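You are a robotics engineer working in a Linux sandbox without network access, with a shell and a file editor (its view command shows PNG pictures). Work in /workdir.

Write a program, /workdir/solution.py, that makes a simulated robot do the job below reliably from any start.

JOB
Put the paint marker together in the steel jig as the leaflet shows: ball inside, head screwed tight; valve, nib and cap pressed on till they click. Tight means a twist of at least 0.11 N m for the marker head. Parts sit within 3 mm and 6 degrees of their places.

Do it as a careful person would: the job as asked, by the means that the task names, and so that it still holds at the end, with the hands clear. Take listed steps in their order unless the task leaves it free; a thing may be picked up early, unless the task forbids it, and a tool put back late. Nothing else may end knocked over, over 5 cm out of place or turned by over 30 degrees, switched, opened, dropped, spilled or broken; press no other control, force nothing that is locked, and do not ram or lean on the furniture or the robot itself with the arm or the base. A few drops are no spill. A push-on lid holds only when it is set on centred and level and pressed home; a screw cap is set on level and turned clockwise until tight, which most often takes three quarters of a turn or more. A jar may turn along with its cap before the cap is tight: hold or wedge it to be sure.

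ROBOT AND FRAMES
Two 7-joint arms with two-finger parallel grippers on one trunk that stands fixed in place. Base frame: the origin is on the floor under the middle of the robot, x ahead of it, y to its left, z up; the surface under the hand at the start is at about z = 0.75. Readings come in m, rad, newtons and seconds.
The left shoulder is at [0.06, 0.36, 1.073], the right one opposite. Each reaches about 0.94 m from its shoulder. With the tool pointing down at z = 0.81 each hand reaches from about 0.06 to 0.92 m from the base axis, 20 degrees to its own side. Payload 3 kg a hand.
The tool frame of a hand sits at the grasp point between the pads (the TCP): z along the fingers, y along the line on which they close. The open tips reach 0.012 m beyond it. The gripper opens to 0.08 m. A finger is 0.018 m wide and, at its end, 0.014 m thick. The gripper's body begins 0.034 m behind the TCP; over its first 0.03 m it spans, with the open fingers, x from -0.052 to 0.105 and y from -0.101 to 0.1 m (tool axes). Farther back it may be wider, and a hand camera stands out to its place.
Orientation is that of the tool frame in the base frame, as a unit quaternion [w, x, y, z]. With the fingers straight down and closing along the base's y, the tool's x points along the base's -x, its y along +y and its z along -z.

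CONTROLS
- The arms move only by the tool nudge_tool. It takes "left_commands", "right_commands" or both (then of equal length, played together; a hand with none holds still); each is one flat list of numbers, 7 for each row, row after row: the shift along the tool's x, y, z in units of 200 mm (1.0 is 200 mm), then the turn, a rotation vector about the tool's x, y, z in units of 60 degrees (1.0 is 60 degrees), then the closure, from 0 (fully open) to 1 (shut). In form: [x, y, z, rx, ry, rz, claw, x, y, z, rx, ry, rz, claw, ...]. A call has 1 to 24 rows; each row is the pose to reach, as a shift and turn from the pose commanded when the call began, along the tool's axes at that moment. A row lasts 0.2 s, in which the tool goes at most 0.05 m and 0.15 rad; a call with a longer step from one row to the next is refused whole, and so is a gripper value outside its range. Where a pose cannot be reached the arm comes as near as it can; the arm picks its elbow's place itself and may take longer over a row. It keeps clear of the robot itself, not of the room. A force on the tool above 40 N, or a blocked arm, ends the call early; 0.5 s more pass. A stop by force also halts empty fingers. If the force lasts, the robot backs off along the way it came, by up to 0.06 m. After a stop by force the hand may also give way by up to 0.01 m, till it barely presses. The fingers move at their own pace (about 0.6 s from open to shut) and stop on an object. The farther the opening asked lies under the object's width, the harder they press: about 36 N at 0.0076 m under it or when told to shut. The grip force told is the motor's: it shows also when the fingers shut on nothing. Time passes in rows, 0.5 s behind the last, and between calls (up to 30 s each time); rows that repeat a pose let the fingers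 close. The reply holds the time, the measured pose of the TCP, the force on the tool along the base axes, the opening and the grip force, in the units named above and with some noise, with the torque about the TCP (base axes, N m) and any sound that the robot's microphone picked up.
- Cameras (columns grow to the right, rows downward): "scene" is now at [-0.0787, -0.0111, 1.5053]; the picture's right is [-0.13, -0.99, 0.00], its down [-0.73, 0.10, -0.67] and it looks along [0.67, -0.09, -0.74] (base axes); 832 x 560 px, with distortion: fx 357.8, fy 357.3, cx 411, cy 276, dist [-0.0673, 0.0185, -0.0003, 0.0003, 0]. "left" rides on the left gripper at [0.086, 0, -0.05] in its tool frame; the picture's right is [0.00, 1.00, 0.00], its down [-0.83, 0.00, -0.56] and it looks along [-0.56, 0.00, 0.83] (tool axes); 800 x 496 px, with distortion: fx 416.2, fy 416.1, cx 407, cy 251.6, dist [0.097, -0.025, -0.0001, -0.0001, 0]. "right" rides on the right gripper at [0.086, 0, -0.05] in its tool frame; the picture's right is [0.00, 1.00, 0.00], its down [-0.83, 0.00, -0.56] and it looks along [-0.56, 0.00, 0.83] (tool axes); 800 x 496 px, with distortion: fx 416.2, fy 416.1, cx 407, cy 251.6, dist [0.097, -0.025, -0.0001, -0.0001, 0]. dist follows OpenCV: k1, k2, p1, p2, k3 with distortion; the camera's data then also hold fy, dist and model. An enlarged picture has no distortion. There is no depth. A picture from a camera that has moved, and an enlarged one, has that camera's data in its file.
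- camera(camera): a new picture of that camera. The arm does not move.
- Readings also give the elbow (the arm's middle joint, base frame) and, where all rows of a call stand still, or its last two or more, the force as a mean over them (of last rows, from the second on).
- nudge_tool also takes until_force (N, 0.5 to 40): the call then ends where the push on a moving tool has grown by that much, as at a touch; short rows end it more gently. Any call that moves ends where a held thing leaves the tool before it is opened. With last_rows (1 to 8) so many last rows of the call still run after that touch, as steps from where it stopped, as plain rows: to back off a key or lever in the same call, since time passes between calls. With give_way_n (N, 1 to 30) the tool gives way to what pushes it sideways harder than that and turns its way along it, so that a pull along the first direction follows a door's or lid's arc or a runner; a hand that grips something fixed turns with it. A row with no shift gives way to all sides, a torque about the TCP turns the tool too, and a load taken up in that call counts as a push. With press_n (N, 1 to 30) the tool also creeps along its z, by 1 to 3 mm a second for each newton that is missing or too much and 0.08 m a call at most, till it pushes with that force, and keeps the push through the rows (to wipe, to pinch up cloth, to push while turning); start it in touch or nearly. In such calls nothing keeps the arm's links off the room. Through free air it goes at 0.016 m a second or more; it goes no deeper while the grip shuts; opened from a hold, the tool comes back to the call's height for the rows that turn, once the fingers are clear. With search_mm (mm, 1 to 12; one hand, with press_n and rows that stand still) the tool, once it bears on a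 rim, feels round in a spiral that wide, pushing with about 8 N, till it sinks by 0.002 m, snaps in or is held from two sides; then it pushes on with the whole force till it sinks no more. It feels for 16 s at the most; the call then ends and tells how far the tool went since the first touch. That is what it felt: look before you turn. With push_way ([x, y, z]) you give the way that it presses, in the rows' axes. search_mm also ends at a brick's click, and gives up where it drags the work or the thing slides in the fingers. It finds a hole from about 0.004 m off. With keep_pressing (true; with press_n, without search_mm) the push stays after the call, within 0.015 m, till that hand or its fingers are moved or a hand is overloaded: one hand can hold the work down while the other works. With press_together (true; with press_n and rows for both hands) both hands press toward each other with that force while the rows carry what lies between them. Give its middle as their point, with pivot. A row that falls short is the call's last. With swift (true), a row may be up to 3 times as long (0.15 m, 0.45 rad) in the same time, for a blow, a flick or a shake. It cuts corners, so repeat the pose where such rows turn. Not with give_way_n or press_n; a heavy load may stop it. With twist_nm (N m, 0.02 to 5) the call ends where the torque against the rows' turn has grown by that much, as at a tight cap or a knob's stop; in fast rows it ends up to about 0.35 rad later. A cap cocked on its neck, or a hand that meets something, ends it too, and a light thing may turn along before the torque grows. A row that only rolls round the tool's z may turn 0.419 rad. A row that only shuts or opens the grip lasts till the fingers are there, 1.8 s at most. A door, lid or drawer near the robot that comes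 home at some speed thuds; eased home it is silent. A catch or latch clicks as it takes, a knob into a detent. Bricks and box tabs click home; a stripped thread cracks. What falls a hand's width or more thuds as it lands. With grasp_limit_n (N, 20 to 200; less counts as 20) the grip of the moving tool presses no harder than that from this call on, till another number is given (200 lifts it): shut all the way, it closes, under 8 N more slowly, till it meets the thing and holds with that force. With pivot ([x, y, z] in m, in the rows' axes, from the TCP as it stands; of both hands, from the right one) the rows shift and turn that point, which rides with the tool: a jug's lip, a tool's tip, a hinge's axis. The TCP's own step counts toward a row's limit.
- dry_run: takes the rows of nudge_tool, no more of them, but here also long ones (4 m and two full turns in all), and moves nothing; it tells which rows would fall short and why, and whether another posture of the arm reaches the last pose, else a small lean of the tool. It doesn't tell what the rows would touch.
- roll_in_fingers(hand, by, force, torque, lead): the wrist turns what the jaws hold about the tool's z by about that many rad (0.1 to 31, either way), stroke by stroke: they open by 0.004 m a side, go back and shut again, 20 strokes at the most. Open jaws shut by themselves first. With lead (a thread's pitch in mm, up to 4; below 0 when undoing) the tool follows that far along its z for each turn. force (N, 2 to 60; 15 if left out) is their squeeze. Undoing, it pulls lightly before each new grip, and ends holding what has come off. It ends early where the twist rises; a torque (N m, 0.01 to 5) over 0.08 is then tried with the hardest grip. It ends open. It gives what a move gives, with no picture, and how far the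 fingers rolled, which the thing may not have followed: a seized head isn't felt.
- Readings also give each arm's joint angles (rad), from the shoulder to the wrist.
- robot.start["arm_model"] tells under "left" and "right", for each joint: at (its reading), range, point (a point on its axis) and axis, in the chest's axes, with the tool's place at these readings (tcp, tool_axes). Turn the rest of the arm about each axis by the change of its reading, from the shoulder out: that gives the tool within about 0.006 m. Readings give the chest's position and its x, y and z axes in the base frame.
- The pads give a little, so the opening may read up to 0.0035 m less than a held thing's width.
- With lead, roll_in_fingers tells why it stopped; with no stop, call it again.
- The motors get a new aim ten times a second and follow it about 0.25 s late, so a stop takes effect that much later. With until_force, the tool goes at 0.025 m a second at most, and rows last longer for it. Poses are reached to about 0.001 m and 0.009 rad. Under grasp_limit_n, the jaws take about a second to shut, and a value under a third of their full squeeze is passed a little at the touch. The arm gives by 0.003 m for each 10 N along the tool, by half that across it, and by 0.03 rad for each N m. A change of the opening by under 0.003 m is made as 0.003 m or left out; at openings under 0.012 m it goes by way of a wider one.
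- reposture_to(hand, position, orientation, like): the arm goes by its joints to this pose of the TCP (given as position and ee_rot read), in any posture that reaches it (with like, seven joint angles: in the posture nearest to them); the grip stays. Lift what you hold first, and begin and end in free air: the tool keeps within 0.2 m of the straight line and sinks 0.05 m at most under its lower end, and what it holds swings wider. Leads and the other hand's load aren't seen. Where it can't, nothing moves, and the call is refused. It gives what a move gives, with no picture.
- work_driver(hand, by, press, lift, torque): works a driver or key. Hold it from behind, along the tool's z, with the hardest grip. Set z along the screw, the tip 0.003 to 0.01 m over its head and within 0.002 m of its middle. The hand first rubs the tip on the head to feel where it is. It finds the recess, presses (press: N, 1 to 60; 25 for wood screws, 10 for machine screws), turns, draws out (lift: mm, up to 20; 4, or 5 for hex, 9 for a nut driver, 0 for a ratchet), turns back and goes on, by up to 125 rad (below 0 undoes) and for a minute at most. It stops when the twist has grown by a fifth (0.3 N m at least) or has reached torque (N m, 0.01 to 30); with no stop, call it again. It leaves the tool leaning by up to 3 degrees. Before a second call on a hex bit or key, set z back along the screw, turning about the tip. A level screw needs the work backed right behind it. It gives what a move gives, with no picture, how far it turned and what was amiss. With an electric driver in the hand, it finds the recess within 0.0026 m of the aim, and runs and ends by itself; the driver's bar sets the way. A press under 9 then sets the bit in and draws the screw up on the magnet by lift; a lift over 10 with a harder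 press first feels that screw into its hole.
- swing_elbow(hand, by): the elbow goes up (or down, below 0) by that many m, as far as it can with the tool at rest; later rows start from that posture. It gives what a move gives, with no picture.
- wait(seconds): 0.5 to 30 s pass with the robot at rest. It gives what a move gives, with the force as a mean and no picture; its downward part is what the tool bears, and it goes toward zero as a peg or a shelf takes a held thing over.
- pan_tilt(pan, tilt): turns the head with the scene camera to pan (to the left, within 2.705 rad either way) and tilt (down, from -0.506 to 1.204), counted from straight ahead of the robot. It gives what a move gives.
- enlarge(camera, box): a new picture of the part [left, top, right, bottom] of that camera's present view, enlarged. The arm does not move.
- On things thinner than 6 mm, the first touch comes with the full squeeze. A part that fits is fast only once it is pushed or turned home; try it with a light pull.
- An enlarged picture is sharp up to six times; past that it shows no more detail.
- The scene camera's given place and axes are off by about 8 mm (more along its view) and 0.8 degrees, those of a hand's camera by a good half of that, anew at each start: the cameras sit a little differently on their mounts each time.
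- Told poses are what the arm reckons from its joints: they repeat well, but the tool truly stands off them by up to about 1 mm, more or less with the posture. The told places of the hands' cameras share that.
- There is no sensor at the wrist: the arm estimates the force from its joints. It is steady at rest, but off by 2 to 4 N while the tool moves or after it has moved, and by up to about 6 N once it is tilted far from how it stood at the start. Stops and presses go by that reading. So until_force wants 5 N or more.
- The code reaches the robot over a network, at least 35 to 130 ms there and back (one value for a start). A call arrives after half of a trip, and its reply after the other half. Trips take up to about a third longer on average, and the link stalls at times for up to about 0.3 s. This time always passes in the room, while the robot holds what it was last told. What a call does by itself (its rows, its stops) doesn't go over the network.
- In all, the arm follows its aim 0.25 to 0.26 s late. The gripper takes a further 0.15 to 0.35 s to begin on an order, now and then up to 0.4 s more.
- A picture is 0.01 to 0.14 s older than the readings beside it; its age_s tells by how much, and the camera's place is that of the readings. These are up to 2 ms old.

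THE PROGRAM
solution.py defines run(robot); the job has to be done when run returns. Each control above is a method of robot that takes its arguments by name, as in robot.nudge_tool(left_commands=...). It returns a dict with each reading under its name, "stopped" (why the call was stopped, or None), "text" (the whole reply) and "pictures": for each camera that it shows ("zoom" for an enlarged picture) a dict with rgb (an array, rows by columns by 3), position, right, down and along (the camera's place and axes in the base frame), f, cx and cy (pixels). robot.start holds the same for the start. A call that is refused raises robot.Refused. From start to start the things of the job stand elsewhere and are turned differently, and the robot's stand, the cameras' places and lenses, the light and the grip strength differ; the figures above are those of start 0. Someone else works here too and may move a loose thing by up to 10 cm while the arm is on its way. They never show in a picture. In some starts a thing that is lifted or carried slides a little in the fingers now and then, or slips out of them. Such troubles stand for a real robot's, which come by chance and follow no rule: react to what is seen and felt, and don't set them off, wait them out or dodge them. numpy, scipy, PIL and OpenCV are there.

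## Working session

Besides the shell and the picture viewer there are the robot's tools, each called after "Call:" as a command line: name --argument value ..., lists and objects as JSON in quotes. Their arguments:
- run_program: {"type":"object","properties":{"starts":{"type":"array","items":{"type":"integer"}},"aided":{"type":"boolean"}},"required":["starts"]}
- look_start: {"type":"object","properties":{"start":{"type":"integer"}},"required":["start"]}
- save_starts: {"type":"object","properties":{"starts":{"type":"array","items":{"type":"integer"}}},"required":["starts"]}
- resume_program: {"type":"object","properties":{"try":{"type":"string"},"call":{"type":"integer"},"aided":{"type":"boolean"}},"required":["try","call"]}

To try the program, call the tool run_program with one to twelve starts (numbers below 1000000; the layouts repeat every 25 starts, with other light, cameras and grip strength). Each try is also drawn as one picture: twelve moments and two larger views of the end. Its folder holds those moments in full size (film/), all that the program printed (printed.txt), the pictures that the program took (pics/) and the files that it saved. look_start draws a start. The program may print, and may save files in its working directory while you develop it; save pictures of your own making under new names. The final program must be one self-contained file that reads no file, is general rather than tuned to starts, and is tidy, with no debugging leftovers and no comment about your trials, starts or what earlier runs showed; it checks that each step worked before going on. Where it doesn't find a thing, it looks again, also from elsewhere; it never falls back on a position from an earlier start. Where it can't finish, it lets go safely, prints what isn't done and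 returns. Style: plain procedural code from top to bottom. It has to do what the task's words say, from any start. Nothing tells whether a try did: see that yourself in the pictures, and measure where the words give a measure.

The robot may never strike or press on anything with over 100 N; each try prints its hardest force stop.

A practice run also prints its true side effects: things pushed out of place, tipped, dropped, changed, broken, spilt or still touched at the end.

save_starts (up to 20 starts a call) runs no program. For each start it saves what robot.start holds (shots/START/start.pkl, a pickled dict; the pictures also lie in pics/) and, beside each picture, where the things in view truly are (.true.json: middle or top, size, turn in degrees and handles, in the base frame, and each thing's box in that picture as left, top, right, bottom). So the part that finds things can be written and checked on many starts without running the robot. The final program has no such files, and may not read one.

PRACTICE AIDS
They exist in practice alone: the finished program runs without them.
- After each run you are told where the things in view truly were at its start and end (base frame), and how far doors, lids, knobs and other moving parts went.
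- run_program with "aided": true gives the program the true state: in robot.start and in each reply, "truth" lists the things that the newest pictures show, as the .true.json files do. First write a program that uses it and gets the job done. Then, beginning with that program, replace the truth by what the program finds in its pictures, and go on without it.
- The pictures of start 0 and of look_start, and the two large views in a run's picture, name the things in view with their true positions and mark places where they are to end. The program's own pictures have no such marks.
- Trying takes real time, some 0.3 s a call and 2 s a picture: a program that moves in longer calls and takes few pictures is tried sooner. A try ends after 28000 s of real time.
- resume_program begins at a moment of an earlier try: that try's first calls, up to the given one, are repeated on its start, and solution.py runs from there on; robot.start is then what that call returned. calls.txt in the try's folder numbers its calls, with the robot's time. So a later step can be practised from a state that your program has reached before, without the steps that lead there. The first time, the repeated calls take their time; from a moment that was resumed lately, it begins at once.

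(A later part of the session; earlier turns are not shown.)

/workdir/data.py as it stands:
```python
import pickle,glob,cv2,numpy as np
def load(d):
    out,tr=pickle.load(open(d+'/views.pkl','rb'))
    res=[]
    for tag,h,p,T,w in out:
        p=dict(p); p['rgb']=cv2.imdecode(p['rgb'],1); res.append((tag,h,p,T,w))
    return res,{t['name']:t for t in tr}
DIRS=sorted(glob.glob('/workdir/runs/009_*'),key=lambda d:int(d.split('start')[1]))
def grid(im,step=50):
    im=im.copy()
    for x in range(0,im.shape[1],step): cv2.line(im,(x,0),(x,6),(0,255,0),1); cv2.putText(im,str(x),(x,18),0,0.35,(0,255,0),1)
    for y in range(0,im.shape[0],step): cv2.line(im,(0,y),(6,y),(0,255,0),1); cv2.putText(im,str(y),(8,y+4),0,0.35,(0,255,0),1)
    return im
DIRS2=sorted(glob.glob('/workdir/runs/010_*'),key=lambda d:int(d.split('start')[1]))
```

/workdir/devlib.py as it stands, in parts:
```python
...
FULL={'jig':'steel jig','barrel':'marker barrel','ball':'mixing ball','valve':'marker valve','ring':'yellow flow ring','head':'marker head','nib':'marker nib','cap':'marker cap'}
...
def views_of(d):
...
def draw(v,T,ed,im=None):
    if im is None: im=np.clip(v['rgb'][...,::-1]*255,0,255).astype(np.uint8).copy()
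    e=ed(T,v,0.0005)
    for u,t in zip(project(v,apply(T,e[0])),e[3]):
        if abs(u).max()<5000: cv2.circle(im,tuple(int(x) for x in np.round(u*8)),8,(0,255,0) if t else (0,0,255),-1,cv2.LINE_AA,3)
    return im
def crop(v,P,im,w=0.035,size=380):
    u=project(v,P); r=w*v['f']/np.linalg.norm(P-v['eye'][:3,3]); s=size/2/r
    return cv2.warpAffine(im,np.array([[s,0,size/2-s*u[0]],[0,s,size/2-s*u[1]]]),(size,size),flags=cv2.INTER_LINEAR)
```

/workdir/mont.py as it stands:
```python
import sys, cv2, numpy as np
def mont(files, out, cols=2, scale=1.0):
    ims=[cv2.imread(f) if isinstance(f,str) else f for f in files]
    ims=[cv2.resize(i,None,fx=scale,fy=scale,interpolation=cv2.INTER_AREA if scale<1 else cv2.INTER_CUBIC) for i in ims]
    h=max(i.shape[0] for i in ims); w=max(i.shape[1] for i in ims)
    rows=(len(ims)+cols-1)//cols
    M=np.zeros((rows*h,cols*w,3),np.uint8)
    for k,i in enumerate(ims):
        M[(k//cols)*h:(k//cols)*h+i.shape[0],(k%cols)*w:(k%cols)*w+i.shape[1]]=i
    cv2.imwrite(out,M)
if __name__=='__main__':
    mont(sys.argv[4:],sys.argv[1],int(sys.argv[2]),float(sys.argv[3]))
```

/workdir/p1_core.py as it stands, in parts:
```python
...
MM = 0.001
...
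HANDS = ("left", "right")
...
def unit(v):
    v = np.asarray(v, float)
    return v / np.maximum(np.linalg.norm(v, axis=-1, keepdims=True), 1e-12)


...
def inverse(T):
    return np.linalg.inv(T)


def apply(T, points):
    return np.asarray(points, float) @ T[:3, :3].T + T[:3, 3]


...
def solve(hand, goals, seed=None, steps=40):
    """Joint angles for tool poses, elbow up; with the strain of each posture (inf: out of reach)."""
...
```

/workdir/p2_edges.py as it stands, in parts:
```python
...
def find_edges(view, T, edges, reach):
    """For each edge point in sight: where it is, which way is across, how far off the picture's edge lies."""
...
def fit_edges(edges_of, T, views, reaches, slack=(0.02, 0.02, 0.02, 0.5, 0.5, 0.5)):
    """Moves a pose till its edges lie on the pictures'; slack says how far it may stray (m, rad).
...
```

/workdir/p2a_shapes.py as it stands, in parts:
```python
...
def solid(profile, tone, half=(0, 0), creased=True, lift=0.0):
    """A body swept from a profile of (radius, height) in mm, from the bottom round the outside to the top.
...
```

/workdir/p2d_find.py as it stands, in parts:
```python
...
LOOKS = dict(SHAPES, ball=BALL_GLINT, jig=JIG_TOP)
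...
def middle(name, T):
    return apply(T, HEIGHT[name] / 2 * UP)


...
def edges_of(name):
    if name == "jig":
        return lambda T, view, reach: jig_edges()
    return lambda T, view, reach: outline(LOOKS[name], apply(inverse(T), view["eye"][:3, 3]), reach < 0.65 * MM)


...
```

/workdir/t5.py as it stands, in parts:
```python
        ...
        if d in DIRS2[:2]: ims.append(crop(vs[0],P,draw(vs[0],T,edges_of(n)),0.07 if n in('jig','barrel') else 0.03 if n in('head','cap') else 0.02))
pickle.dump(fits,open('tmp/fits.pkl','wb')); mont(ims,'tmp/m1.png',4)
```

View /workdir/start0/pics/000_scene.png

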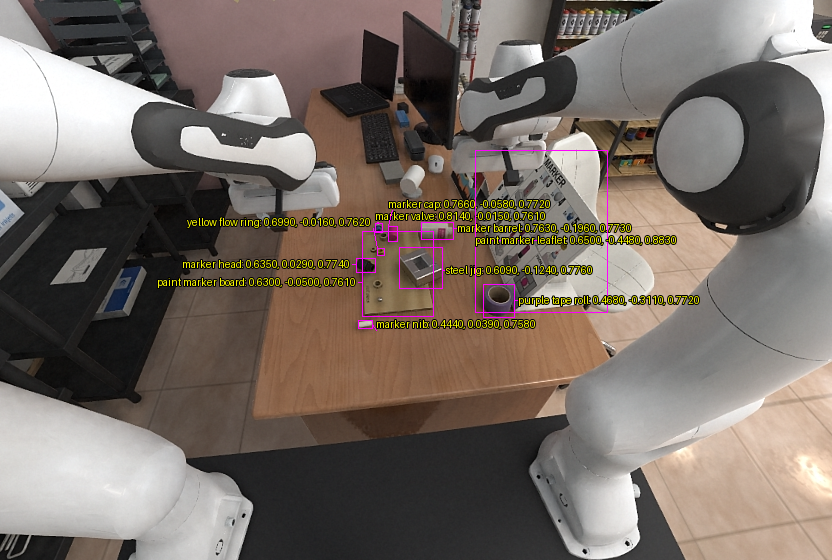

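View /workdir/tmp/m1.png

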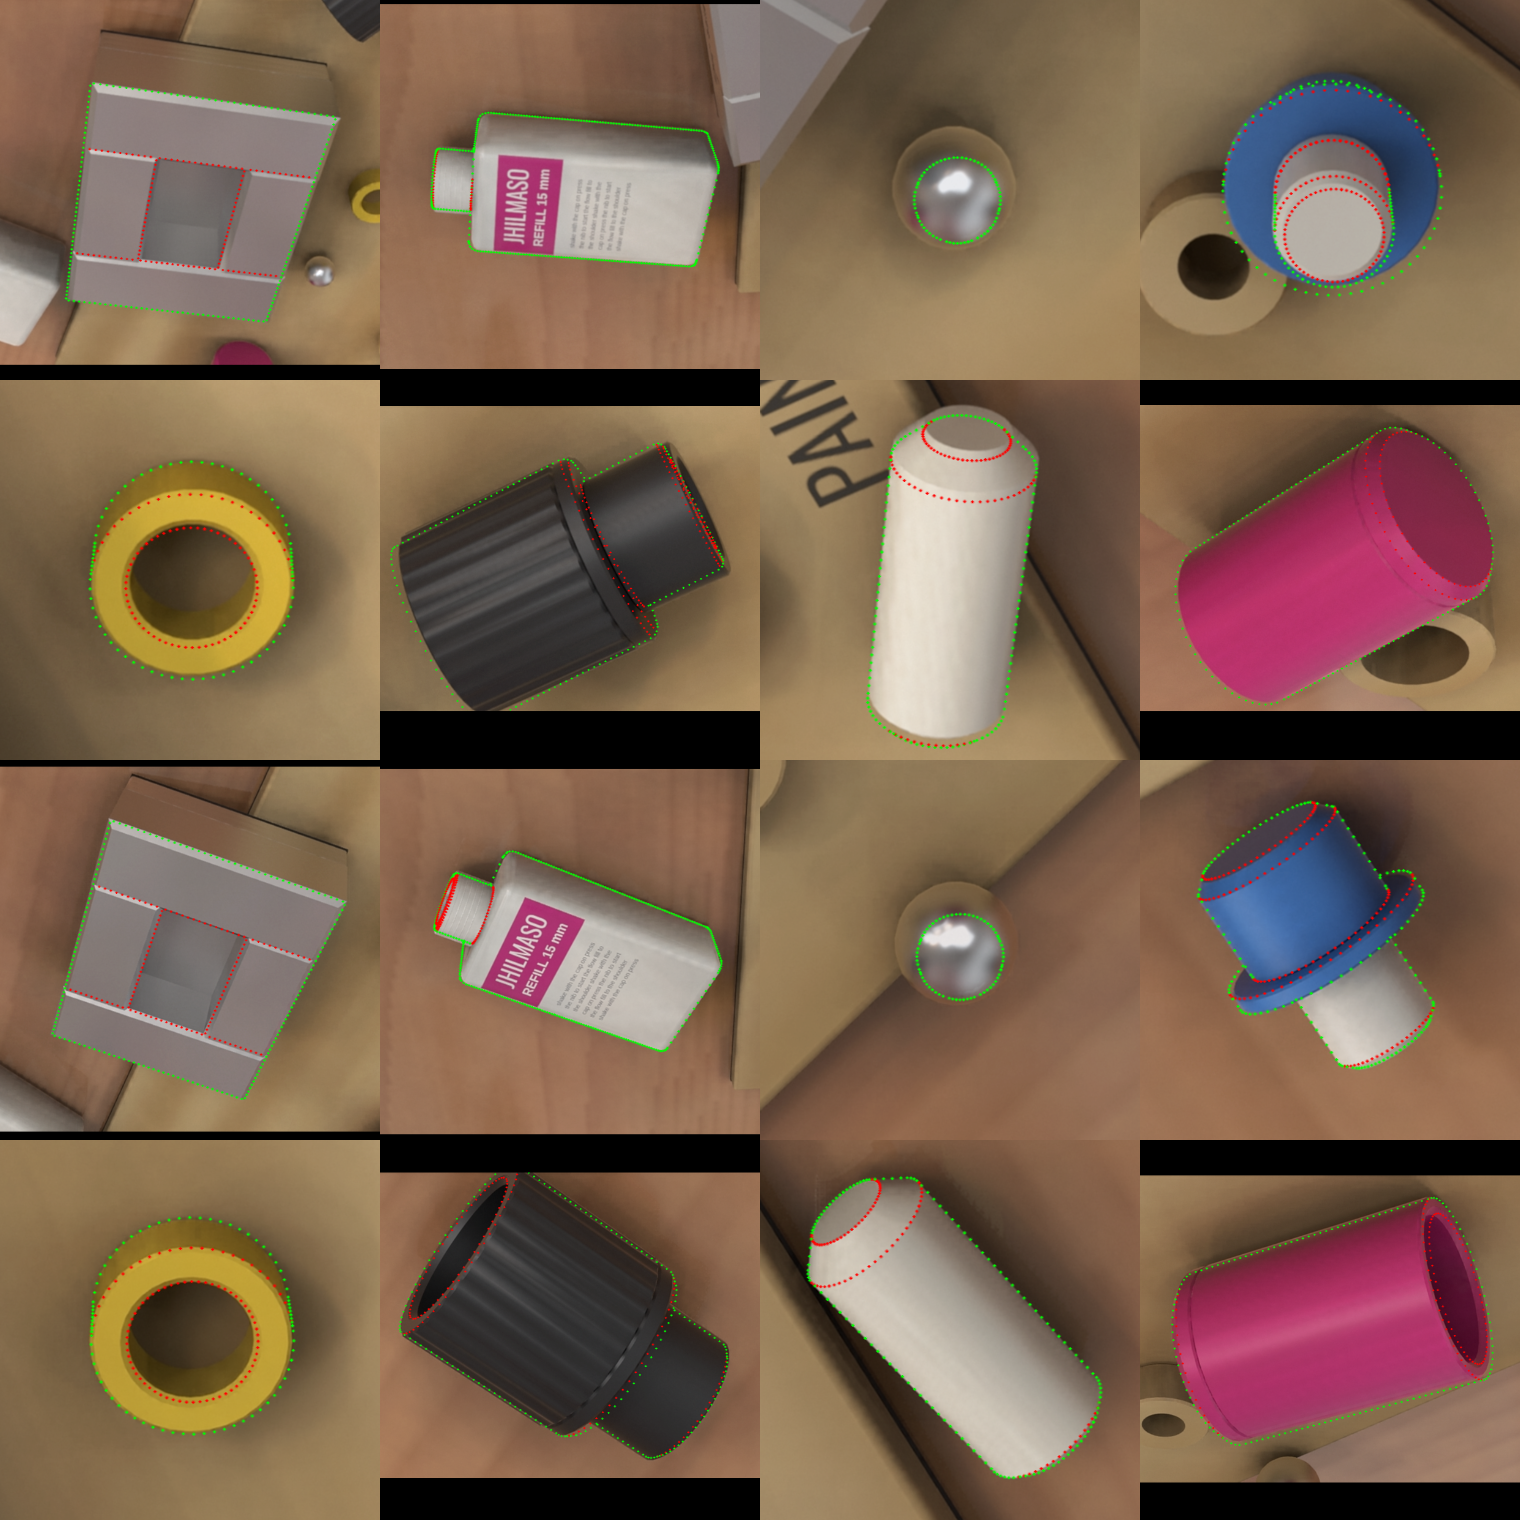

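```bash
cd /workdir; cat tab.py; ls shots/1 shots/1/pics; cat shots/1/pics/*scene*.true.json | head -c 3500; ls runs/010_start28; cat runs/010_start28/printed.txt | head -50
```

```text
import json,pickle,glob,os,sys
T={}
for s in sorted(int(x) for x in os.listdir('shots')):
    d={}
    for c in ['scene','left','right']:
        for t in json.load(open(f'shots/{s}/pics/000_{c}.true.json'))['things']:
            d[t['name']]=t
    T[s]=d
names=sorted({n for d in T.values() for n in d})
print(names)
for n in names:
    print(n)
    for s,d in T.items():
        if n in d:
            t=d[n]; print('  ',s,t['centre'],t['size'],'yaw',t['yaw'],'tilt',t['tilt'],t['foot_top_z'])
        else: print('  ',s,None)
for s in T:
    p=pickle.load(open(f'shots/{s}/start.pkl','rb'))
    print(s,p['left_position'],p['right_position'],p['chest position'],p['head pan, tilt'] if 'head pan, tilt' in p else None,p['pictures']['scene']['position'],p['pictures']['scene']['f'],p['pictures']['left']['f'],p['pictures']['left']['rgb'].shape,p['pictures']['left']['position']-p['left_position'])
shots/1:
pics
start.pkl

shots/1/pics:
000_left.json
000_left.png
000_left.true.json
000_right.json
000_right.png
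000_right.true.json
000_scene.json
000_scene.png
000_scene.true.json
{"time_s": 0.0, "things": [{"name": "steel jig", "centre": [0.612, -0.009, 0.776], "size": [0.1, 0.08, 0.036], "yaw": 175.0, "tilt": 0, "foot_top_z": [0.758, 0.794], "box": [412, 268, 453, 315]}, {"name": "marker barrel", "centre": [0.78, -0.032, 0.807], "size": [0.046, 0.028, 0.099], "yaw": 54.0, "tilt": 0, "foot_top_z": [0.758, 0.857], "box": [433, 212, 455, 252]}, {"name": "mixing ball", "centre": [0.501, 0.027, 0.764], "size": [0.013, 0.013, 0.013], "yaw": -21.0, "tilt": 0, "foot_top_z": [0.758, 0.771], "box": [411, 330, 418, 336]}, {"name": "yellow flow ring", "centre": [0.679, 0.114, 0.762], "size": [0.021, 0.021, 0.009], "yaw": 29.0, "tilt": 0, "foot_top_z": [0.758, 0.767], "box": [376, 267, 385, 276]}, {"name": "marker valve", "centre": [0.782, 0.062, 0.773], "size": [0.023, 0.023, 0.026], "yaw": -174.0, "tilt": 1, "foot_top_z": [0.76, 0.786], "box": [401, 235, 410, 246]}, {"name": "marker head", "centre": [0.507, 0.128, 0.774], "size": [0.032, 0.032, 0.045], "yaw": -66.0, "tilt": 90, "foot_top_z": [0.758, 0.79], "box": [354, 317, 377, 334]}, {"name": "marker nib", "centre": [0.745, 0.135, 0.765], "size": [0.015, 0.015, 0.035], "yaw": 102.0, "tilt": 90, "foot_top_z": [0.758, 0.773], "box": [371, 246, 378, 259]}, {"name": "marker cap", "centre": [0.505, -0.021, 0.772], "size": [0.029, 0.029, 0.043], "yaw": -5.0, "tilt": 90, "foot_top_z": [0.758, 0.787], "box": [427, 318, 449, 342]}, {"name": "paint marker leaflet", "centre": [0.65, -0.348, 0.883], "size": [0.42, 0.193, 0.265], "yaw": -180.0, "tilt": 0, "foot_top_z": [0.75, 1.015], "box": [525, 157, 686, 371]}, {"name": "purple tape roll", "centre": [0.468, -0.211, 0.772], "size": [0.074, 0.07, 0.045], "yaw": 0.0, "tilt": 0, "foot_top_z": [0.75, 0.795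], "box": [513, 326, 554, 370]}, {"name": "paint marker board", "centre": [0.63, 0.05, 0.761], "size": [0.31, 0.18, 0.022], "yaw": -180.0, "tilt": 0, "foot_top_z": [0.75, 0.772], "box": [359, 242, 447, 349]}]}calls.txt
film
film.png
pics
printed.txt
solution.py
views.pkl
```

```bash
cd /workdir; cat > t6.py <<'EOF'
from devlib import *
import sys
fits=pickle.load(open('tmp/fits.pkl','rb'))
DATA={d:views_of(d) for d in DIRS2}
P0={
 'valve':[([(0,0),(7,0),(8.5,1.5),(8.5,12),(11.3,12),(11.3,14),(6,14)],'blue'),([(6,14),(6,25),(5,26),(0,26)],'pale')],
 'ring':[([(6.5,0),(10.5,0),(10.5,9),(7.3,9)],'yellow')],
 'head':[([(13,0),(15.5,0),(15.5,27),(15.2,29.5),(11,30),(11,44.3),(10.3,45),(8,45)],'dark')],
 'nib':[([(0,0),(6.3,0),(7.5,1.2),(7.5,31),(4.5,35),(0,35)],'pale')],
 'cap':[([(12,0),(14.5,0),(14.5,41.5),(13,43),(0,43)],'pink')]}
ims=[]
for n,prof in P0.items():
    items=[[T,[v for h in HANDS for v in DATA[d][0].get((FULL[n],h),[])]] for d,nn,T in fits if nn==n]
    X=[np.array(p,float) for p,t in prof]; X0=np.vstack(X).copy()
    for it,reach in enumerate([1.5,1.2,1.0,0.8,0.64,0.6,0.5,0.5,0.4,0.4,0.4]):
        reach*=MM
        LOOKS[n]=[solid(x,t) for x,(p,t) in zip(X,prof)]
        A=np.vstack(X); nv=len(A); N=2*nv+6*len(items); H=np.zeros((N,N)); g=np.zeros(N); res=[]
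        segs=[];o=0
        for x in X:
            segs+=[(o+k,o+k+1) for k in range(len(x)-1)]; o+=len(x)
        segs=np.array(segs)
        for i,item in enumerate(items):
            item[0],s=fit_edges(edges_of(n),item[0],item[1],[reach])
            T=item[0]
            for v in item[1]:
                pts,across,off,w,seen=find_edges(v,T,edges_of(n)(T,v,reach),reach)
                L=apply(inverse(T),pts); rz=np.c_[np.hypot(L[:,0],L[:,1]),L[:,2]]/MM
                a,b=A[segs[:,0]],A[segs[:,1]]
                t=np.clip(((rz[:,None]-a)*(b-a)).sum(2)/((b-a)**2).sum(1),0,1)
                dd=np.linalg.norm(a+t[...,None]*(b-a)-rz[:,None],axis=2); k=dd.argmin(1); t=t[np.arange(len(k)),k]
                rad=unit(L*[1,1,0])@T[:3,:3].T; dr=(across*rad).sum(1); dz=across@T[:3,2]
                J=np.zeros((len(k),N)); r=np.arange(len(k))
                for e,ww in((0,1-t),(1,t)):
                    J[r,2*segs[k,e]]+=ww*dr; J[r,2*segs[k,e]+1]+=ww*dz
                J[:,2*nv+6*i:2*nv+6*i+6]=np.hstack([across,np.cross(pts-T[:3,3],across)/0.02])
                ww=w/(1+(off/(0.5*reach))**2)**2
                H+=J.T@(ww[:,None]*J); g+=J.T@(ww*off/MM); res+=list(off[w>0.5]/MM)
        pri=np.r_[np.where((X0==0),1e5,1.0).ravel(),np.full(6*len(items),1e-3)]
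        d=np.linalg.solve(H+np.diag(pri),g-pri*np.r_[(A-X0).ravel(),np.zeros(6*len(items))])
        A=A+d[:2*nv].reshape(-1,2); o=0
        for j,x in enumerate(X): X[j]=A[o:o+len(x)]; o+=len(x)
    print(n,'mad %.3f'%np.median(np.abs(res)))
    for x in X: print('   ',[tuple(np.round(p,2).tolist()) for p in x])
    print('    info',np.round(np.diag(H)[:2*nv].reshape(-1,2)).astype(int).tolist())
    for T,vs in items: ims.append(crop(vs[-1],middle(n,T),draw(vs[-1],T,edges_of(n)),0.03 if n in('head','cap') else 0.021))
mont(ims,'tmp/m1.png',4)
EOF
python3 t6.py
```

```text
valve mad 0.134
    [(-0.0, 0.0), (7.07, -0.0), (8.55, 1.41), (8.56, 11.75), (11.28, 12.14), (11.1, 13.87), (6.15, 14.4)]
    [(6.09, 14.3), (6.01, 24.96), (5.09, 25.99), (0.0, 26.0)]
    info [[0, 0], [16, 81], [93, 50], [43, 74], [128, 62], [118, 87], [107, 20], [127, 19], [220, 84], [97, 84], [0, 0]]
ring mad 0.114
    [(6.5, 0.0), (10.44, 0.0), (10.47, 8.35), (6.5, 7.96)]
    info [[0, 0], [191, 22], [429, 65], [408, 69]]
head mad 0.142
    [(13.29, 0.0), (15.51, -0.0), (15.8, 27.04), (15.65, 29.82), (11.45, 30.09), (11.29, 44.69), (10.69, 44.8), (7.81, 44.94)]
    info [[4, 65], [88, 81], [113, 99], [52, 76], [68, 115], [86, 117], [27, 143], [75, 208]]
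nib mad 0.084
    [(-0.0, 0.0), (6.35, -0.0), (7.46, 0.95), (7.52, 31.91), (4.47, 34.93), (-0.0, 35.0)]
    info [[0, 0], [30, 78], [238, 79], [262, 60], [119, 210], [0, 0]]
cap mad 0.102
    [(11.74, -0.0), (14.28, 0.0), (14.4, 41.3), (12.89, 42.76), (-0.0, 43.0)]
    info [[32, 81], [231, 225], [205, 83], [50, 167], [0, 0]]
```

View /workdir/tmp/m1.png

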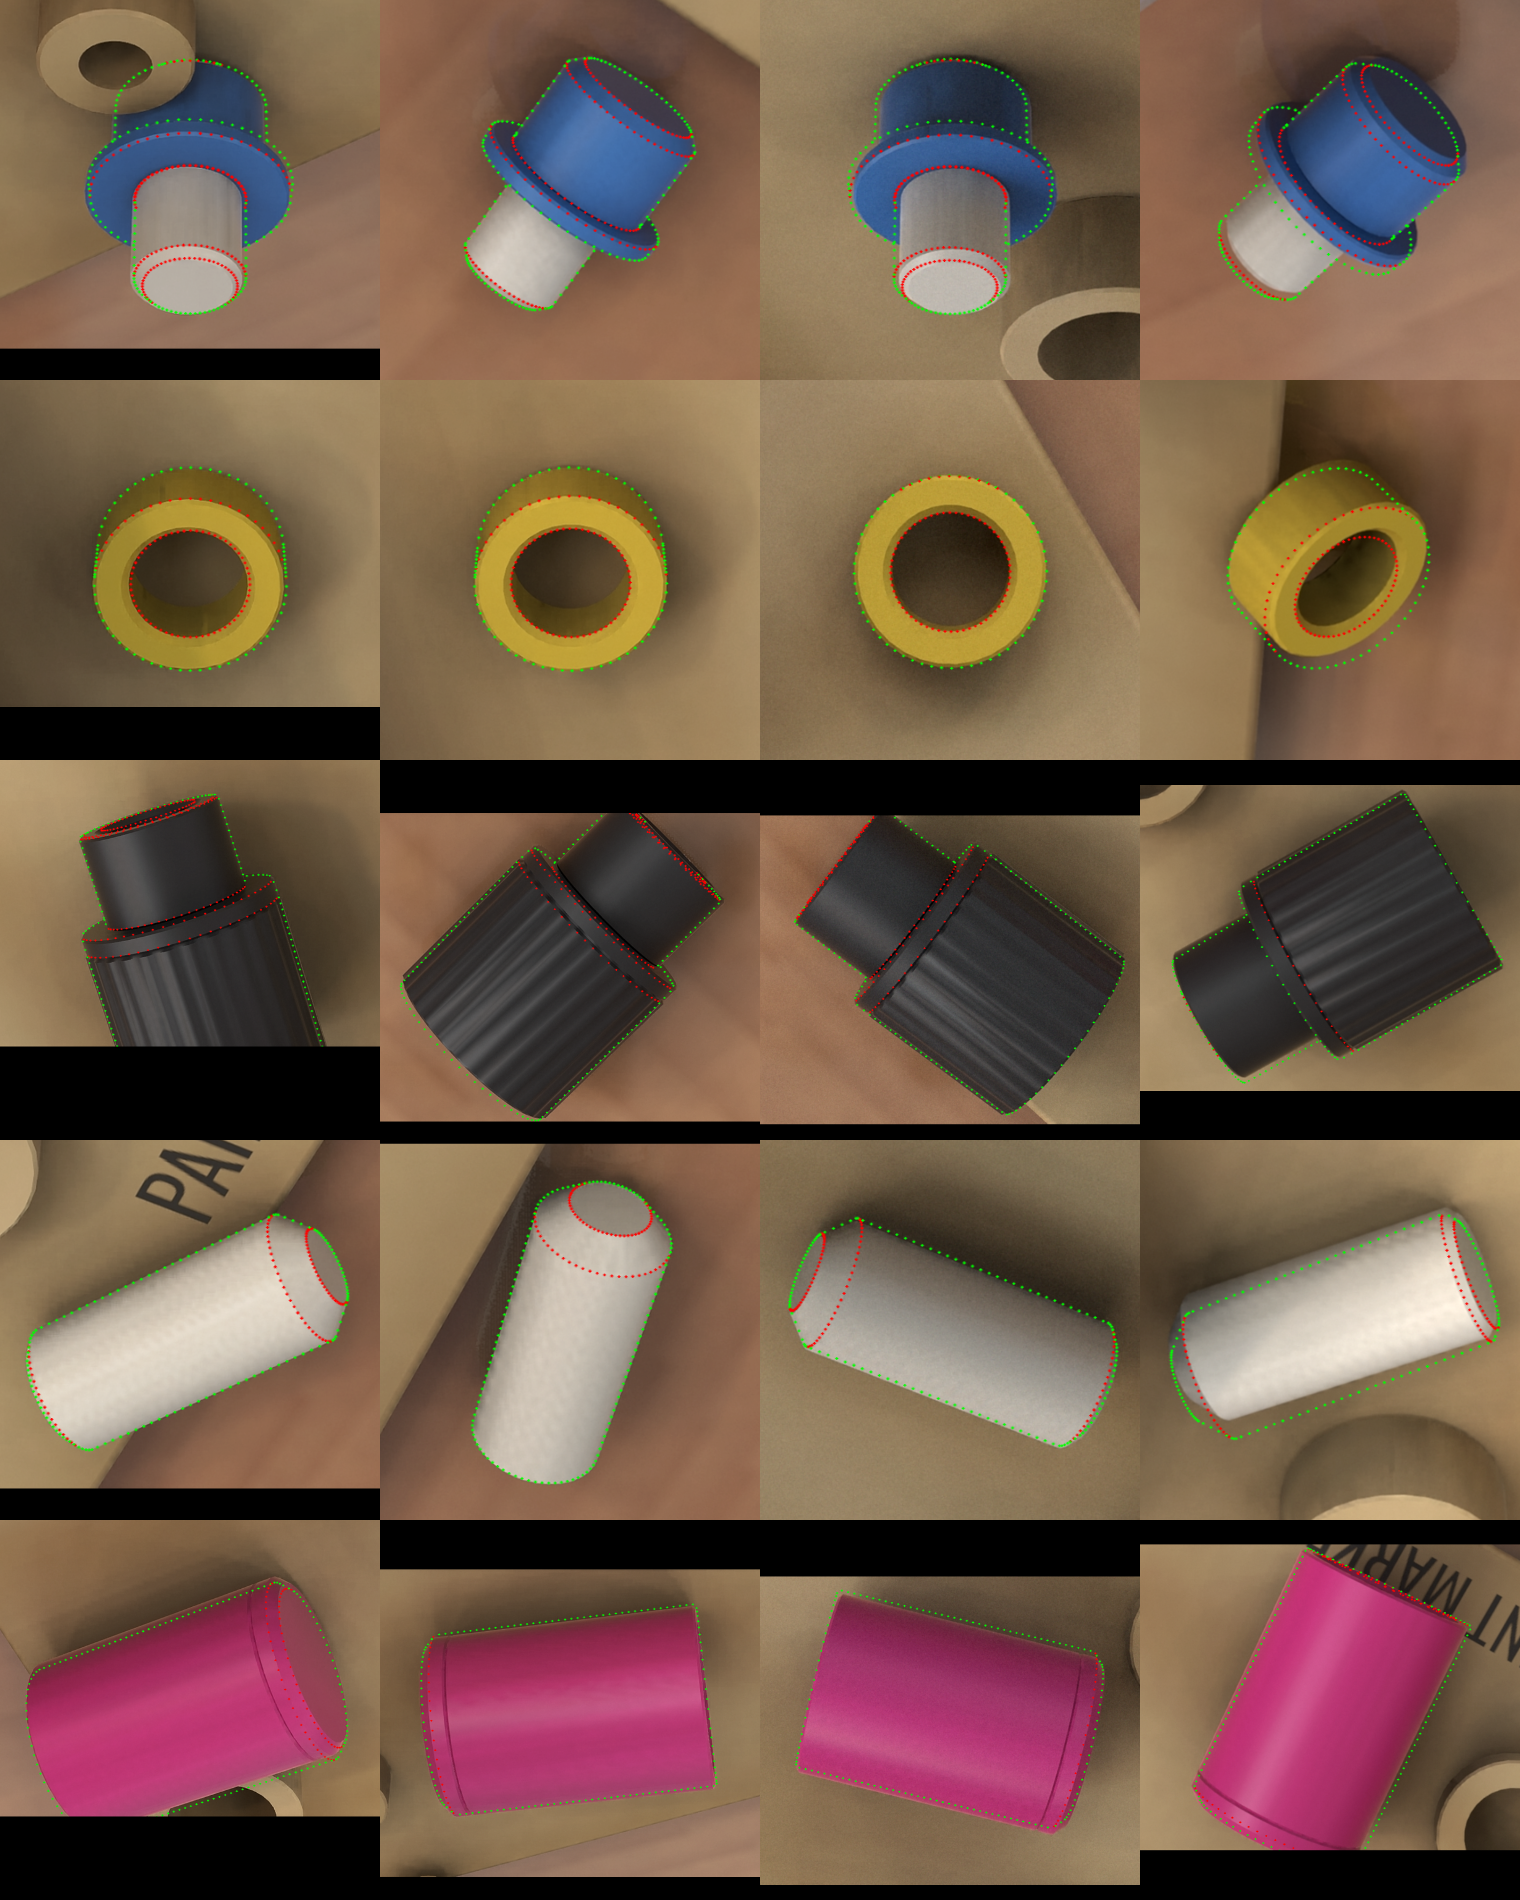

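```bash
cd /workdir; cat t2.py; echo ------; cat t2b.py; cat mont.py; python3 -c "
import pickle;p=pickle.load(open('shots/1/start.pkl','rb'));print(p.keys());print(p['pictures']['left'].keys());print({k:v for k,v in p['pictures']['left'].items() if k!='rgb'});print(p['arm_model']['left']); print(p['text'][:1500])"
```

```text
exec(open('p1_core.py').read()); exec(open('p2_edges.py').read())
from data import *
from scipy.optimize import least_squares
np.set_printoptions(precision=2,suppress=True,linewidth=200)
S=pickle.load(open('tmp/fing.pkl','rb')); M0=np.load('tmp/M0.npy')
def mk(p,M): return dict(eye=M,f=p['f'],centre=np.array([p['cx'],p['cy']]),rgb=p['rgb'].astype(np.float32)/255,free=np.ones(p['rgb'].shape[:2],np.float32),smooth={})
# corners (mm) in the frame of sample 0, roughly
names='TABCDEFGH'
def init(s):
    o=-0.9
    return np.array([[10,s*2.5+o,8.1],[10.2,s*12.9+o,8],[10,s*8.2+o,8.1],[11.3,s*8.0+o,-7.8],[11.1,s*12.9+o,-7.8],[11.4,s*6.8+o,-8],[2,s*6.8+o,-8.3],[11.3,s*14.1+o,-7.9],[12,s*20+o,-15]])
X=np.array([init(-1),init(1)])
v0=mk(S[0]['shut'][0],M0)
pix=[dict(F=(270,499),H=(15,499)),dict(F=(503,499),H=(755,499))]; pix2=[dict(F=(343,499),H=(0,492)),dict(F=(433,499),H=(800,488))]
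for k in (0,1):
    for n in 'FH':
        vo=mk(S[0]['open%d'%k][0],M0)
        r=least_squares(lambda x: np.r_[project(v0,x/1000)-pix[k][n],project(vo,x/1000+[0,(2*k-1)*0.0401,0])-pix2[k][n]],[0,0,0.]); X[k,names.index(n)]=r.x
SEG=[('T','B',0,0.9),('B','C',0.12,0.95),('A','D',0.15,0.95),('E','F',0.1,0.95),('G','H',0.1,0.95),('C','E',0.25,0.8),('D','G',0.25,0.8)]
def edges(X,tag,w):
    P=[];A=[];W=[]
    for k in ((0,1) if tag=='shut' else (int(tag[-1]),)):
        for a,b,t0,t1 in SEG:
            i,j=names.index(a),names.index(b)
            L=np.linalg.norm(X[k,i]-X[k,j]); n=max(3,int(L/0.5))
            for t in np.linspace(t0,t1,n):
                ww=np.zeros((2,9)); ww[k,i]=1-t; ww[k,j]=t; W.append(ww.ravel())
                P.append(((1-t)*X[k,i]+t*X[k,j])/1000+[0,(2*k-1)*w/2,0]); A.append(unit(X[k,j]-X[k,i]))
    P=np.array(P); return (P,np.array(A),np.zeros_like(P),np.full(len(P),'','U8')),np.array(W)
Ts=[]
for s in S:
    v=mk(s['shut'][0],M0); g=cv2.GaussianBlur(v['rgb'].mean(2),(0,0),5)
    wh=[];dk=[]
    for k in (0,1):
        B,C,E,F=[X[k,names.index(n)] for n in 'BCEF']; sg=2*k-1
        for t in np.linspace(0.06,0.94,5):
            wh.append(B+t*(C-B)+[0,sg*0.9,0]); dk.append(B+t*(C-B)-[0,sg*0.9,0])
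        for t in (0.12,0.3): wh.append(E+t*(F-E)+[0,sg*0.7,0]); dk.append(E+t*(F-E)-[0,sg*0.6,0])
        wh.append(B+[0,-sg*3,1.2]); dk.append(B+[0,-sg*3,-1])
    G=np.stack(np.meshgrid(*[np.arange(-10,10.1,0.5)]*3),-1).reshape(-1,3)
    sc=np.concatenate([(sample(g,project(v,(np.array(wh)+gg[:,None])/1000))-sample(g,project(v,(np.array(dk)+gg[:,None])/1000))).mean(1) for gg in np.array_split(G,4)])
    sc-=0.0002*(G**2).sum(1)
    Ts.append(shift(G[sc.argmax()]/1000))
views=[{t:mk(s[t][0],M0) for t in s} for s in S]
for it,reach in enumerate([1.5,1,0.8,0.5,0.4,0.3,0.3,0.3]):
    N=len(S); H=np.zeros((6*N+54,)*2); g=np.zeros(6*N+54); res=[]
    for i,s in enumerate(S):
        for tag in s:
            e,W=edges(X,tag,s[tag][1])
            P,ac,off,w,seen=find_edges(views[i][tag],Ts[i],e,reach/1000)
            J=np.zeros((len(P),6*N+54)); J[:,6*i:6*i+3]=ac; J[:,6*i+3:6*i+6]=np.cross(P-Ts[i][:3,3],ac)*1000
            J[:,6*N:]=(W[seen][:,:,None]*(ac@Ts[i][:3,:3])[:,None]).reshape(len(P),-1)
            off=off*1000; w=w/(1+(off/(0.3*reach))**2)**2/0.1**2
            H+=J.T@(w[:,None]*J); g+=J.T@(w*off); res.append(np.median(abs(off)))
        # prior: camera pose in tool frame = inv(T) M0
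        M=inverse(Ts[i])@M0; e=np.r_[(M[:3,3]-M0[:3,3])*1000,turn_vector(M[:3,:3]@M0[:3,:3].T)]
        A=-np.eye(6); c=(M0[:3,3]-Ts[i][:3,3])*1000; A[:3,3:]=np.array([[0,-c[2],c[1]],[c[2],0,-c[0]],[-c[1],c[0],0]])
        Wp=np.diag(1/np.array([2.5]*3+[0.005]*3)**2); H[6*i:6*i+6,6*i:6*i+6]+=A.T@Wp@A; g[6*i:6*i+6]-=A.T@Wp@e
    H[6*N:,6*N:]+=np.eye(54)*(4 if it>1 else 30)
    d=np.linalg.solve(H,g)
    for i in range(N): Ts[i]=pose(turn(d[6*i+3:6*i+6])@Ts[i][:3,:3],Ts[i][:3,3]+d[6*i:6*i+3]/1000)
    X+=d[6*N:].reshape(2,9,3)
    # gauge: mean camera error zero
    E=np.array([np.r_[(inverse(T)@M0)[:3,3]-M0[:3,3],turn_vector(T[:3,:3].T)] for T in Ts]); m=E.mean(0)
    Gm=pose(turn(m[3:]),M0[:3,3]+m[:3]-turn(m[3:])@M0[:3,3]); Gi=inverse(Gm)
    X=apply(Gi,X/1000)*1000; Ts=[T@Gm for T in Ts]
    print(it,np.round(np.mean(res),3),np.round(np.max(res),3),m[:3]*1000,np.degrees(m[3:]))
print(E[:,:3].std(0)*1000,np.degrees(E[:,3:]).std(0)); print(abs(E[:,:3]).max(0)*1000,abs(np.degrees(E[:,3:])).max(0))
for j,n in enumerate(names): print(n,X[0,j],X[1,j])
pickle.dump((X,Ts),open('tmp/fingfit.pkl','wb'))
------
exec(open('p1_core.py').read()); exec(open('p2_edges.py').read())
from data import *
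from scipy.optimize import least_squares
np.set_printoptions(precision=2,suppress=True,linewidth=200)
S=pickle.load(open('tmp/fing.pkl','rb')); M0=np.load('tmp/M0.npy')
def mk(p,M): return dict(eye=M,f=p['f'],centre=np.array([p['cx'],p['cy']]),rgb=p['rgb'].astype(np.float32)/255,free=np.ones(p['rgb'].shape[:2],np.float32),smooth={})
# corners (mm) in the frame of sample 0, roughly
names='TABCDEFGH'
def init(s):
    o=-0.9
    return np.array([[10,s*2.5+o,8.1],[10.2,s*12.9+o,8],[10,s*8.2+o,8.1],[11.3,s*8.0+o,-7.8],[11.1,s*12.9+o,-7.8],[11.4,s*6.8+o,-8],[2,s*6.8+o,-8.3],[11.3,s*14.1+o,-7.9],[12,s*20+o,-15]])
X=np.array([init(-1),init(1)])
v0=mk(S[0]['shut'][0],M0)
pix=[dict(F=(270,499),H=(15,499)),dict(F=(503,499),H=(755,499))]; pix2=[dict(F=(343,499),H=(0,492)),dict(F=(433,499),H=(800,488))]
for k in (0,1):
    for n in 'FH':
        vo=mk(S[0]['open%d'%k][0],M0)
        r=least_squares(lambda x: np.r_[project(v0,x/1000)-pix[k][n],project(vo,x/1000+[0,(2*k-1)*0.0401,0])-pix2[k][n]],[0,0,0.]); X[k,names.index(n)]=r.x
SEG=[('T','B',0,0.9),('B','C',0.12,0.95),('A','D',0.15,0.95),('E','F',0.1,0.95),('G','H',0.1,0.95),('C','E',0.25,0.8),('D','G',0.25,0.8)]
def edges(X,tag,w):
    P=[];A=[];W=[]
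    for k in ((0,1) if tag=='shut' else (int(tag[-1]),)):
        for a,b,t0,t1 in SEG:
            i,j=names.index(a),names.index(b)
            L=np.linalg.norm(X[k,i]-X[k,j]); n=max(3,int(L/0.5))
            for t in np.linspace(t0,t1,n):
                ww=np.zeros((2,9)); ww[k,i]=1-t; ww[k,j]=t; W.append(ww.ravel())
                P.append(((1-t)*X[k,i]+t*X[k,j])/1000+[0,(2*k-1)*w/2,0]); A.append(unit(X[k,j]-X[k,i]))
    P=np.array(P); return (P,np.array(A),np.zeros_like(P),np.full(len(P),'','U8')),np.array(W)
Ts=[]
X=pickle.load(open('tmp/fingfit.pkl','rb'))[0]; X=(X-M0[:3,3]*1000)*1.032+M0[:3,3]*1000; X[0,:,1]-=1.3; X[1,:,1]+=1.3
S=S[24:]+[{t:s[t] for t in ('open0','open1')}|{'shut':(s['shut'][0],-0.0026)} for s in S[:24]]
for s in S:
    v=mk(s['shut'][0],M0); g=cv2.GaussianBlur(v['rgb'].mean(2),(0,0),5)
    wh=[];dk=[]
    for k in (0,1):
        B,C,E,F=[X[k,names.index(n)]+[0,(2*k-1)*s['shut'][1]*500,0] for n in 'BCEF']; sg=2*k-1
        for t in np.linspace(0.06,0.94,5):
            wh.append(B+t*(C-B)+[0,sg*0.9,0]); dk.append(B+t*(C-B)-[0,sg*0.9,0])
        for t in (0.12,0.3): wh.append(E+t*(F-E)+[0,sg*0.7,0]); dk.append(E+t*(F-E)-[0,sg*0.6,0])
        wh.append(B+[0,-sg*3,1.2]); dk.append(B+[0,-sg*3,-1])
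    G=np.stack(np.meshgrid(*[np.arange(-10,10.1,0.5)]*3),-1).reshape(-1,3)
    sc=np.concatenate([(sample(g,project(v,(np.array(wh)+gg[:,None])/1000))-sample(g,project(v,(np.array(dk)+gg[:,None])/1000))).mean(1) for gg in np.array_split(G,4)])
    sc-=0.0002*(G**2).sum(1)
    Ts.append(shift(G[sc.argmax()]/1000))
views=[{t:mk(s[t][0],M0) for t in s} for s in S]
for it,reach in enumerate([1.5,1,0.8,0.5,0.4]+[0.3]*12):
    N=len(S); H=np.zeros((6*N+54,)*2); g=np.zeros(6*N+54); res=[]
    for i,s in enumerate(S):
        for tag in s:
            if s[tag][1]<0 and it>1: continue
            e,W=edges(X,tag,s[tag][1])
            P,ac,off,w,seen=find_edges(views[i][tag],Ts[i],e,reach/1000)
            J=np.zeros((len(P),6*N+54)); J[:,6*i:6*i+3]=ac; J[:,6*i+3:6*i+6]=np.cross(P-Ts[i][:3,3],ac)*1000
            J[:,6*N:]=(W[seen][:,:,None]*(ac@Ts[i][:3,:3])[:,None]).reshape(len(P),-1)
            off=off*1000; w=w/(1+(off/(0.3*reach))**2)**2/0.1**2
            H+=J.T@(w[:,None]*J); g+=J.T@(w*off); res.append(np.median(abs(off)))
        # prior: camera pose in tool frame = inv(T) M0
        M=inverse(Ts[i])@M0; e=np.r_[(M[:3,3]-M0[:3,3])*1000,turn_vector(M[:3,:3]@M0[:3,:3].T)]
        A=-np.eye(6); c=(M0[:3,3]-Ts[i][:3,3])*1000; A[:3,3:]=np.array([[0,-c[2],c[1]],[c[2],0,-c[0]],[-c[1],c[0],0]])
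        Wp=np.diag(1/np.array([2.5]*3+[0.005]*3)**2); H[6*i:6*i+6,6*i:6*i+6]+=A.T@Wp@A; g[6*i:6*i+6]-=A.T@Wp@e
    H[6*N:,6*N:]+=np.eye(54)*(1 if it>1 else 30)
    d=np.linalg.solve(H,g)
    for i in range(N): Ts[i]=pose(turn(d[6*i+3:6*i+6])@Ts[i][:3,:3],Ts[i][:3,3]+d[6*i:6*i+3]/1000)
    X+=d[6*N:].reshape(2,9,3)
    # gauge: mean camera error zero
    E=np.array([np.r_[(inverse(T)@M0)[:3,3]-M0[:3,3],turn_vector(T[:3,:3].T)] for T in Ts]); m=E.mean(0)
    Gm=pose(turn(m[3:]),M0[:3,3]+m[:3]-turn(m[3:])@M0[:3,3]); Gi=inverse(Gm)
    X=apply(Gi,X/1000)*1000; Ts=[T@Gm for T in Ts]
    print(it,np.round(np.mean(res),3),np.round(np.max(res),3),m[:3]*1000,np.degrees(m[3:]))
print(E[:,:3].std(0)*1000,np.degrees(E[:,3:]).std(0)); print(abs(E[:,:3]).max(0)*1000,abs(np.degrees(E[:,3:])).max(0))
for j,n in enumerate(names): print(n,X[0,j],X[1,j])
pickle.dump((X,Ts),open('tmp/fingfit2.pkl','wb'))

for i in range(8):
    p=S[i]['shut'][0]
    T=Ts[i]; v=dict(eye=inverse(T)@M0,f=p['f'],centre=np.array([p['cx'],p['cy']]))
    xs=np.arange(14,-14,-0.05); P=np.stack([*np.meshgrid(xs,np.arange(9,13,0.1),indexing='ij'),np.full((len(xs),40),X[1,3,2])],-1)/1000
    u=project(v,P); prof=sample(p['rgb'].astype(np.float32),u).mean((1,2)); d=np.gradient(prof); k=np.argmax(abs(d[400:]))+400; print(round(xs[k],2),int(u[k,0,1]),end='; ')
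    T2,sup=T,0
    for tag in ('open0','open1'): views[i][tag]['tag']=tag
    T2,sup=fit_edges(lambda T,v: edges(X,v['tag'],0.0802)[0],T,[views[i]['open0'],views[i]['open1']],[0.0005,0.0003,0.0003],(0.02,)*3+(0.01,)*3)
    D=inverse(T)@T2; print(D[:3,3]*1000,np.degrees(turn_vector(D[:3,:3])),round(sup,2))
import sys, cv2, numpy as np
def mont(files, out, cols=2, scale=1.0):
    ims=[cv2.imread(f) if isinstance(f,str) else f for f in files]
    ims=[cv2.resize(i,None,fx=scale,fy=scale,interpolation=cv2.INTER_AREA if scale<1 else cv2.INTER_CUBIC) for i in ims]
    h=max(i.shape[0] for i in ims); w=max(i.shape[1] for i in ims)
    rows=(len(ims)+cols-1)//cols
    M=np.zeros((rows*h,cols*w,3),np.uint8)
    for k,i in enumerate(ims):
        M[(k//cols)*h:(k//cols)*h+i.shape[0],(k%cols)*w:(k%cols)*w+i.shape[1]]=i
    cv2.imwrite(out,M)
if __name__=='__main__':
    mont(sys.argv[4:],sys.argv[1],int(sys.argv[2]),float(sys.argv[3]))
dict_keys(['stopped', 'text', 'time', 'left_position', 'left_ee_rot', 'left_contact_force', 'left_wrist_torque', 'left_grip_width', 'left_grip_force', 'left_joint angles', 'left_elbow', 'right_position', 'right_ee_rot', 'right_contact_force', 'right_wrist_torque', 'right_grip_width', 'right_grip_force', 'right_joint angles', 'right_elbow', 'chest position', 'chest axes', 'head pan, tilt', 'pictures', 'arm_model'])
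dict_keys(['position', 'right', 'down', 'along', 'f', 'cx', 'cy', 'fy', 'dist', 'model', 'age_s', 'rgb'])
{'position': array([0.4115, 0.2207, 1.1253]), 'right': array([3.e-04, 1.e+00, 2.e-03]), 'down': array([ 0.8277, -0.0013,  0.5611]), 'along': array([ 0.5612,  0.0016, -0.8277]), 'f': 416.2, 'cx': 407.0, 'cy': 251.6, 'fy': 416.1, 'dist': array([ 0.097 , -0.025 , -0.0001, -0.0001,  0.    ]), 'model': 'radial', 'age_s': 0.053}
{'at': [0.16563, -0.2693, 0.13456, 2.35427, 0.04119, 1.05523, 0.27524], 'range': [[-2.86234, 2.86234], [-1.72788, 1.72788], [-2.86234, 2.86234], [0.10472, 3.03687], [-2.86234, 2.86234], [-0.57596, 3.12414], [-3.64774, 2.07694]], 'point': [[0.06, 0.36, 0.0], [0.06, 0.36, 0.0], [-0.0229, 0.3739, 0.3046], [0.053, 0.35, 0.3264], [0.4126, 0.2449, 0.2086], [0.4126, 0.2449, 0.2086], [0.4973, 0.2211, 0.1015]], 'axis': [[0.0, 0.0, -1.0], [0.1649, 0.9863, 0.0], [0.2625, -0.0439, -0.9639], [0.2908, 0.9561, 0.0357], [-0.8371, 0.2362, 0.4934], [0.2716, 0.9624, -0.0001], [0.0004, 0.0, 1.0]], 'slides': [False, False, False, False, False, False, False], 'tcp': [0.4972, 0.2211, 0.0015], 'tool_axes': [[-1.0, -0.0002, 0.0004], [-0.0002, 1.0, 0.0], [-0.0004, 0.0, -1.0]]}
time: 0.0
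left_position: [0.4972, 0.2213, 1.0744]
left_ee_rot: [0.0, 0.0, 1.0, 0.0]
left_contact_force: [0.0, 0.0, 0.0]
left_wrist_torque: [0.0, 0.0, 0.0]
left_grip_width: 0.08
left_grip_force: 0.1
left_joint angles: [0.166, -0.269, 0.134, 2.354, 0.042, 1.056, 0.276]
left_elbow: [0.053, 0.3501, 1.399]
right_position: [0.6147, -0.2258, 1.088]
right_ee_rot: [-0.001, 0.0, 1.0, 0.0]
right_contact_force: [0.0, 0.0, 0.0]
right_wrist_torque: [0.0, 0.0, 0.0]
right_grip_width: 0.08
right_grip_force: 0.2
right_joint angles: [0.155, 0.058, 0.084, 1.953, -0.005, 1.133, 0.241]
right_elbow: [0.1579, -0.338, 1.384]
chest position: [-0.0002, -0.0, 1.073]
chest axes: [[1.0, 0.0, 0.0], [0.0, 1.0, 0.0], [0.0, 0.0, 1.0]]
head pan, tilt: [0.052, 0.787]
```

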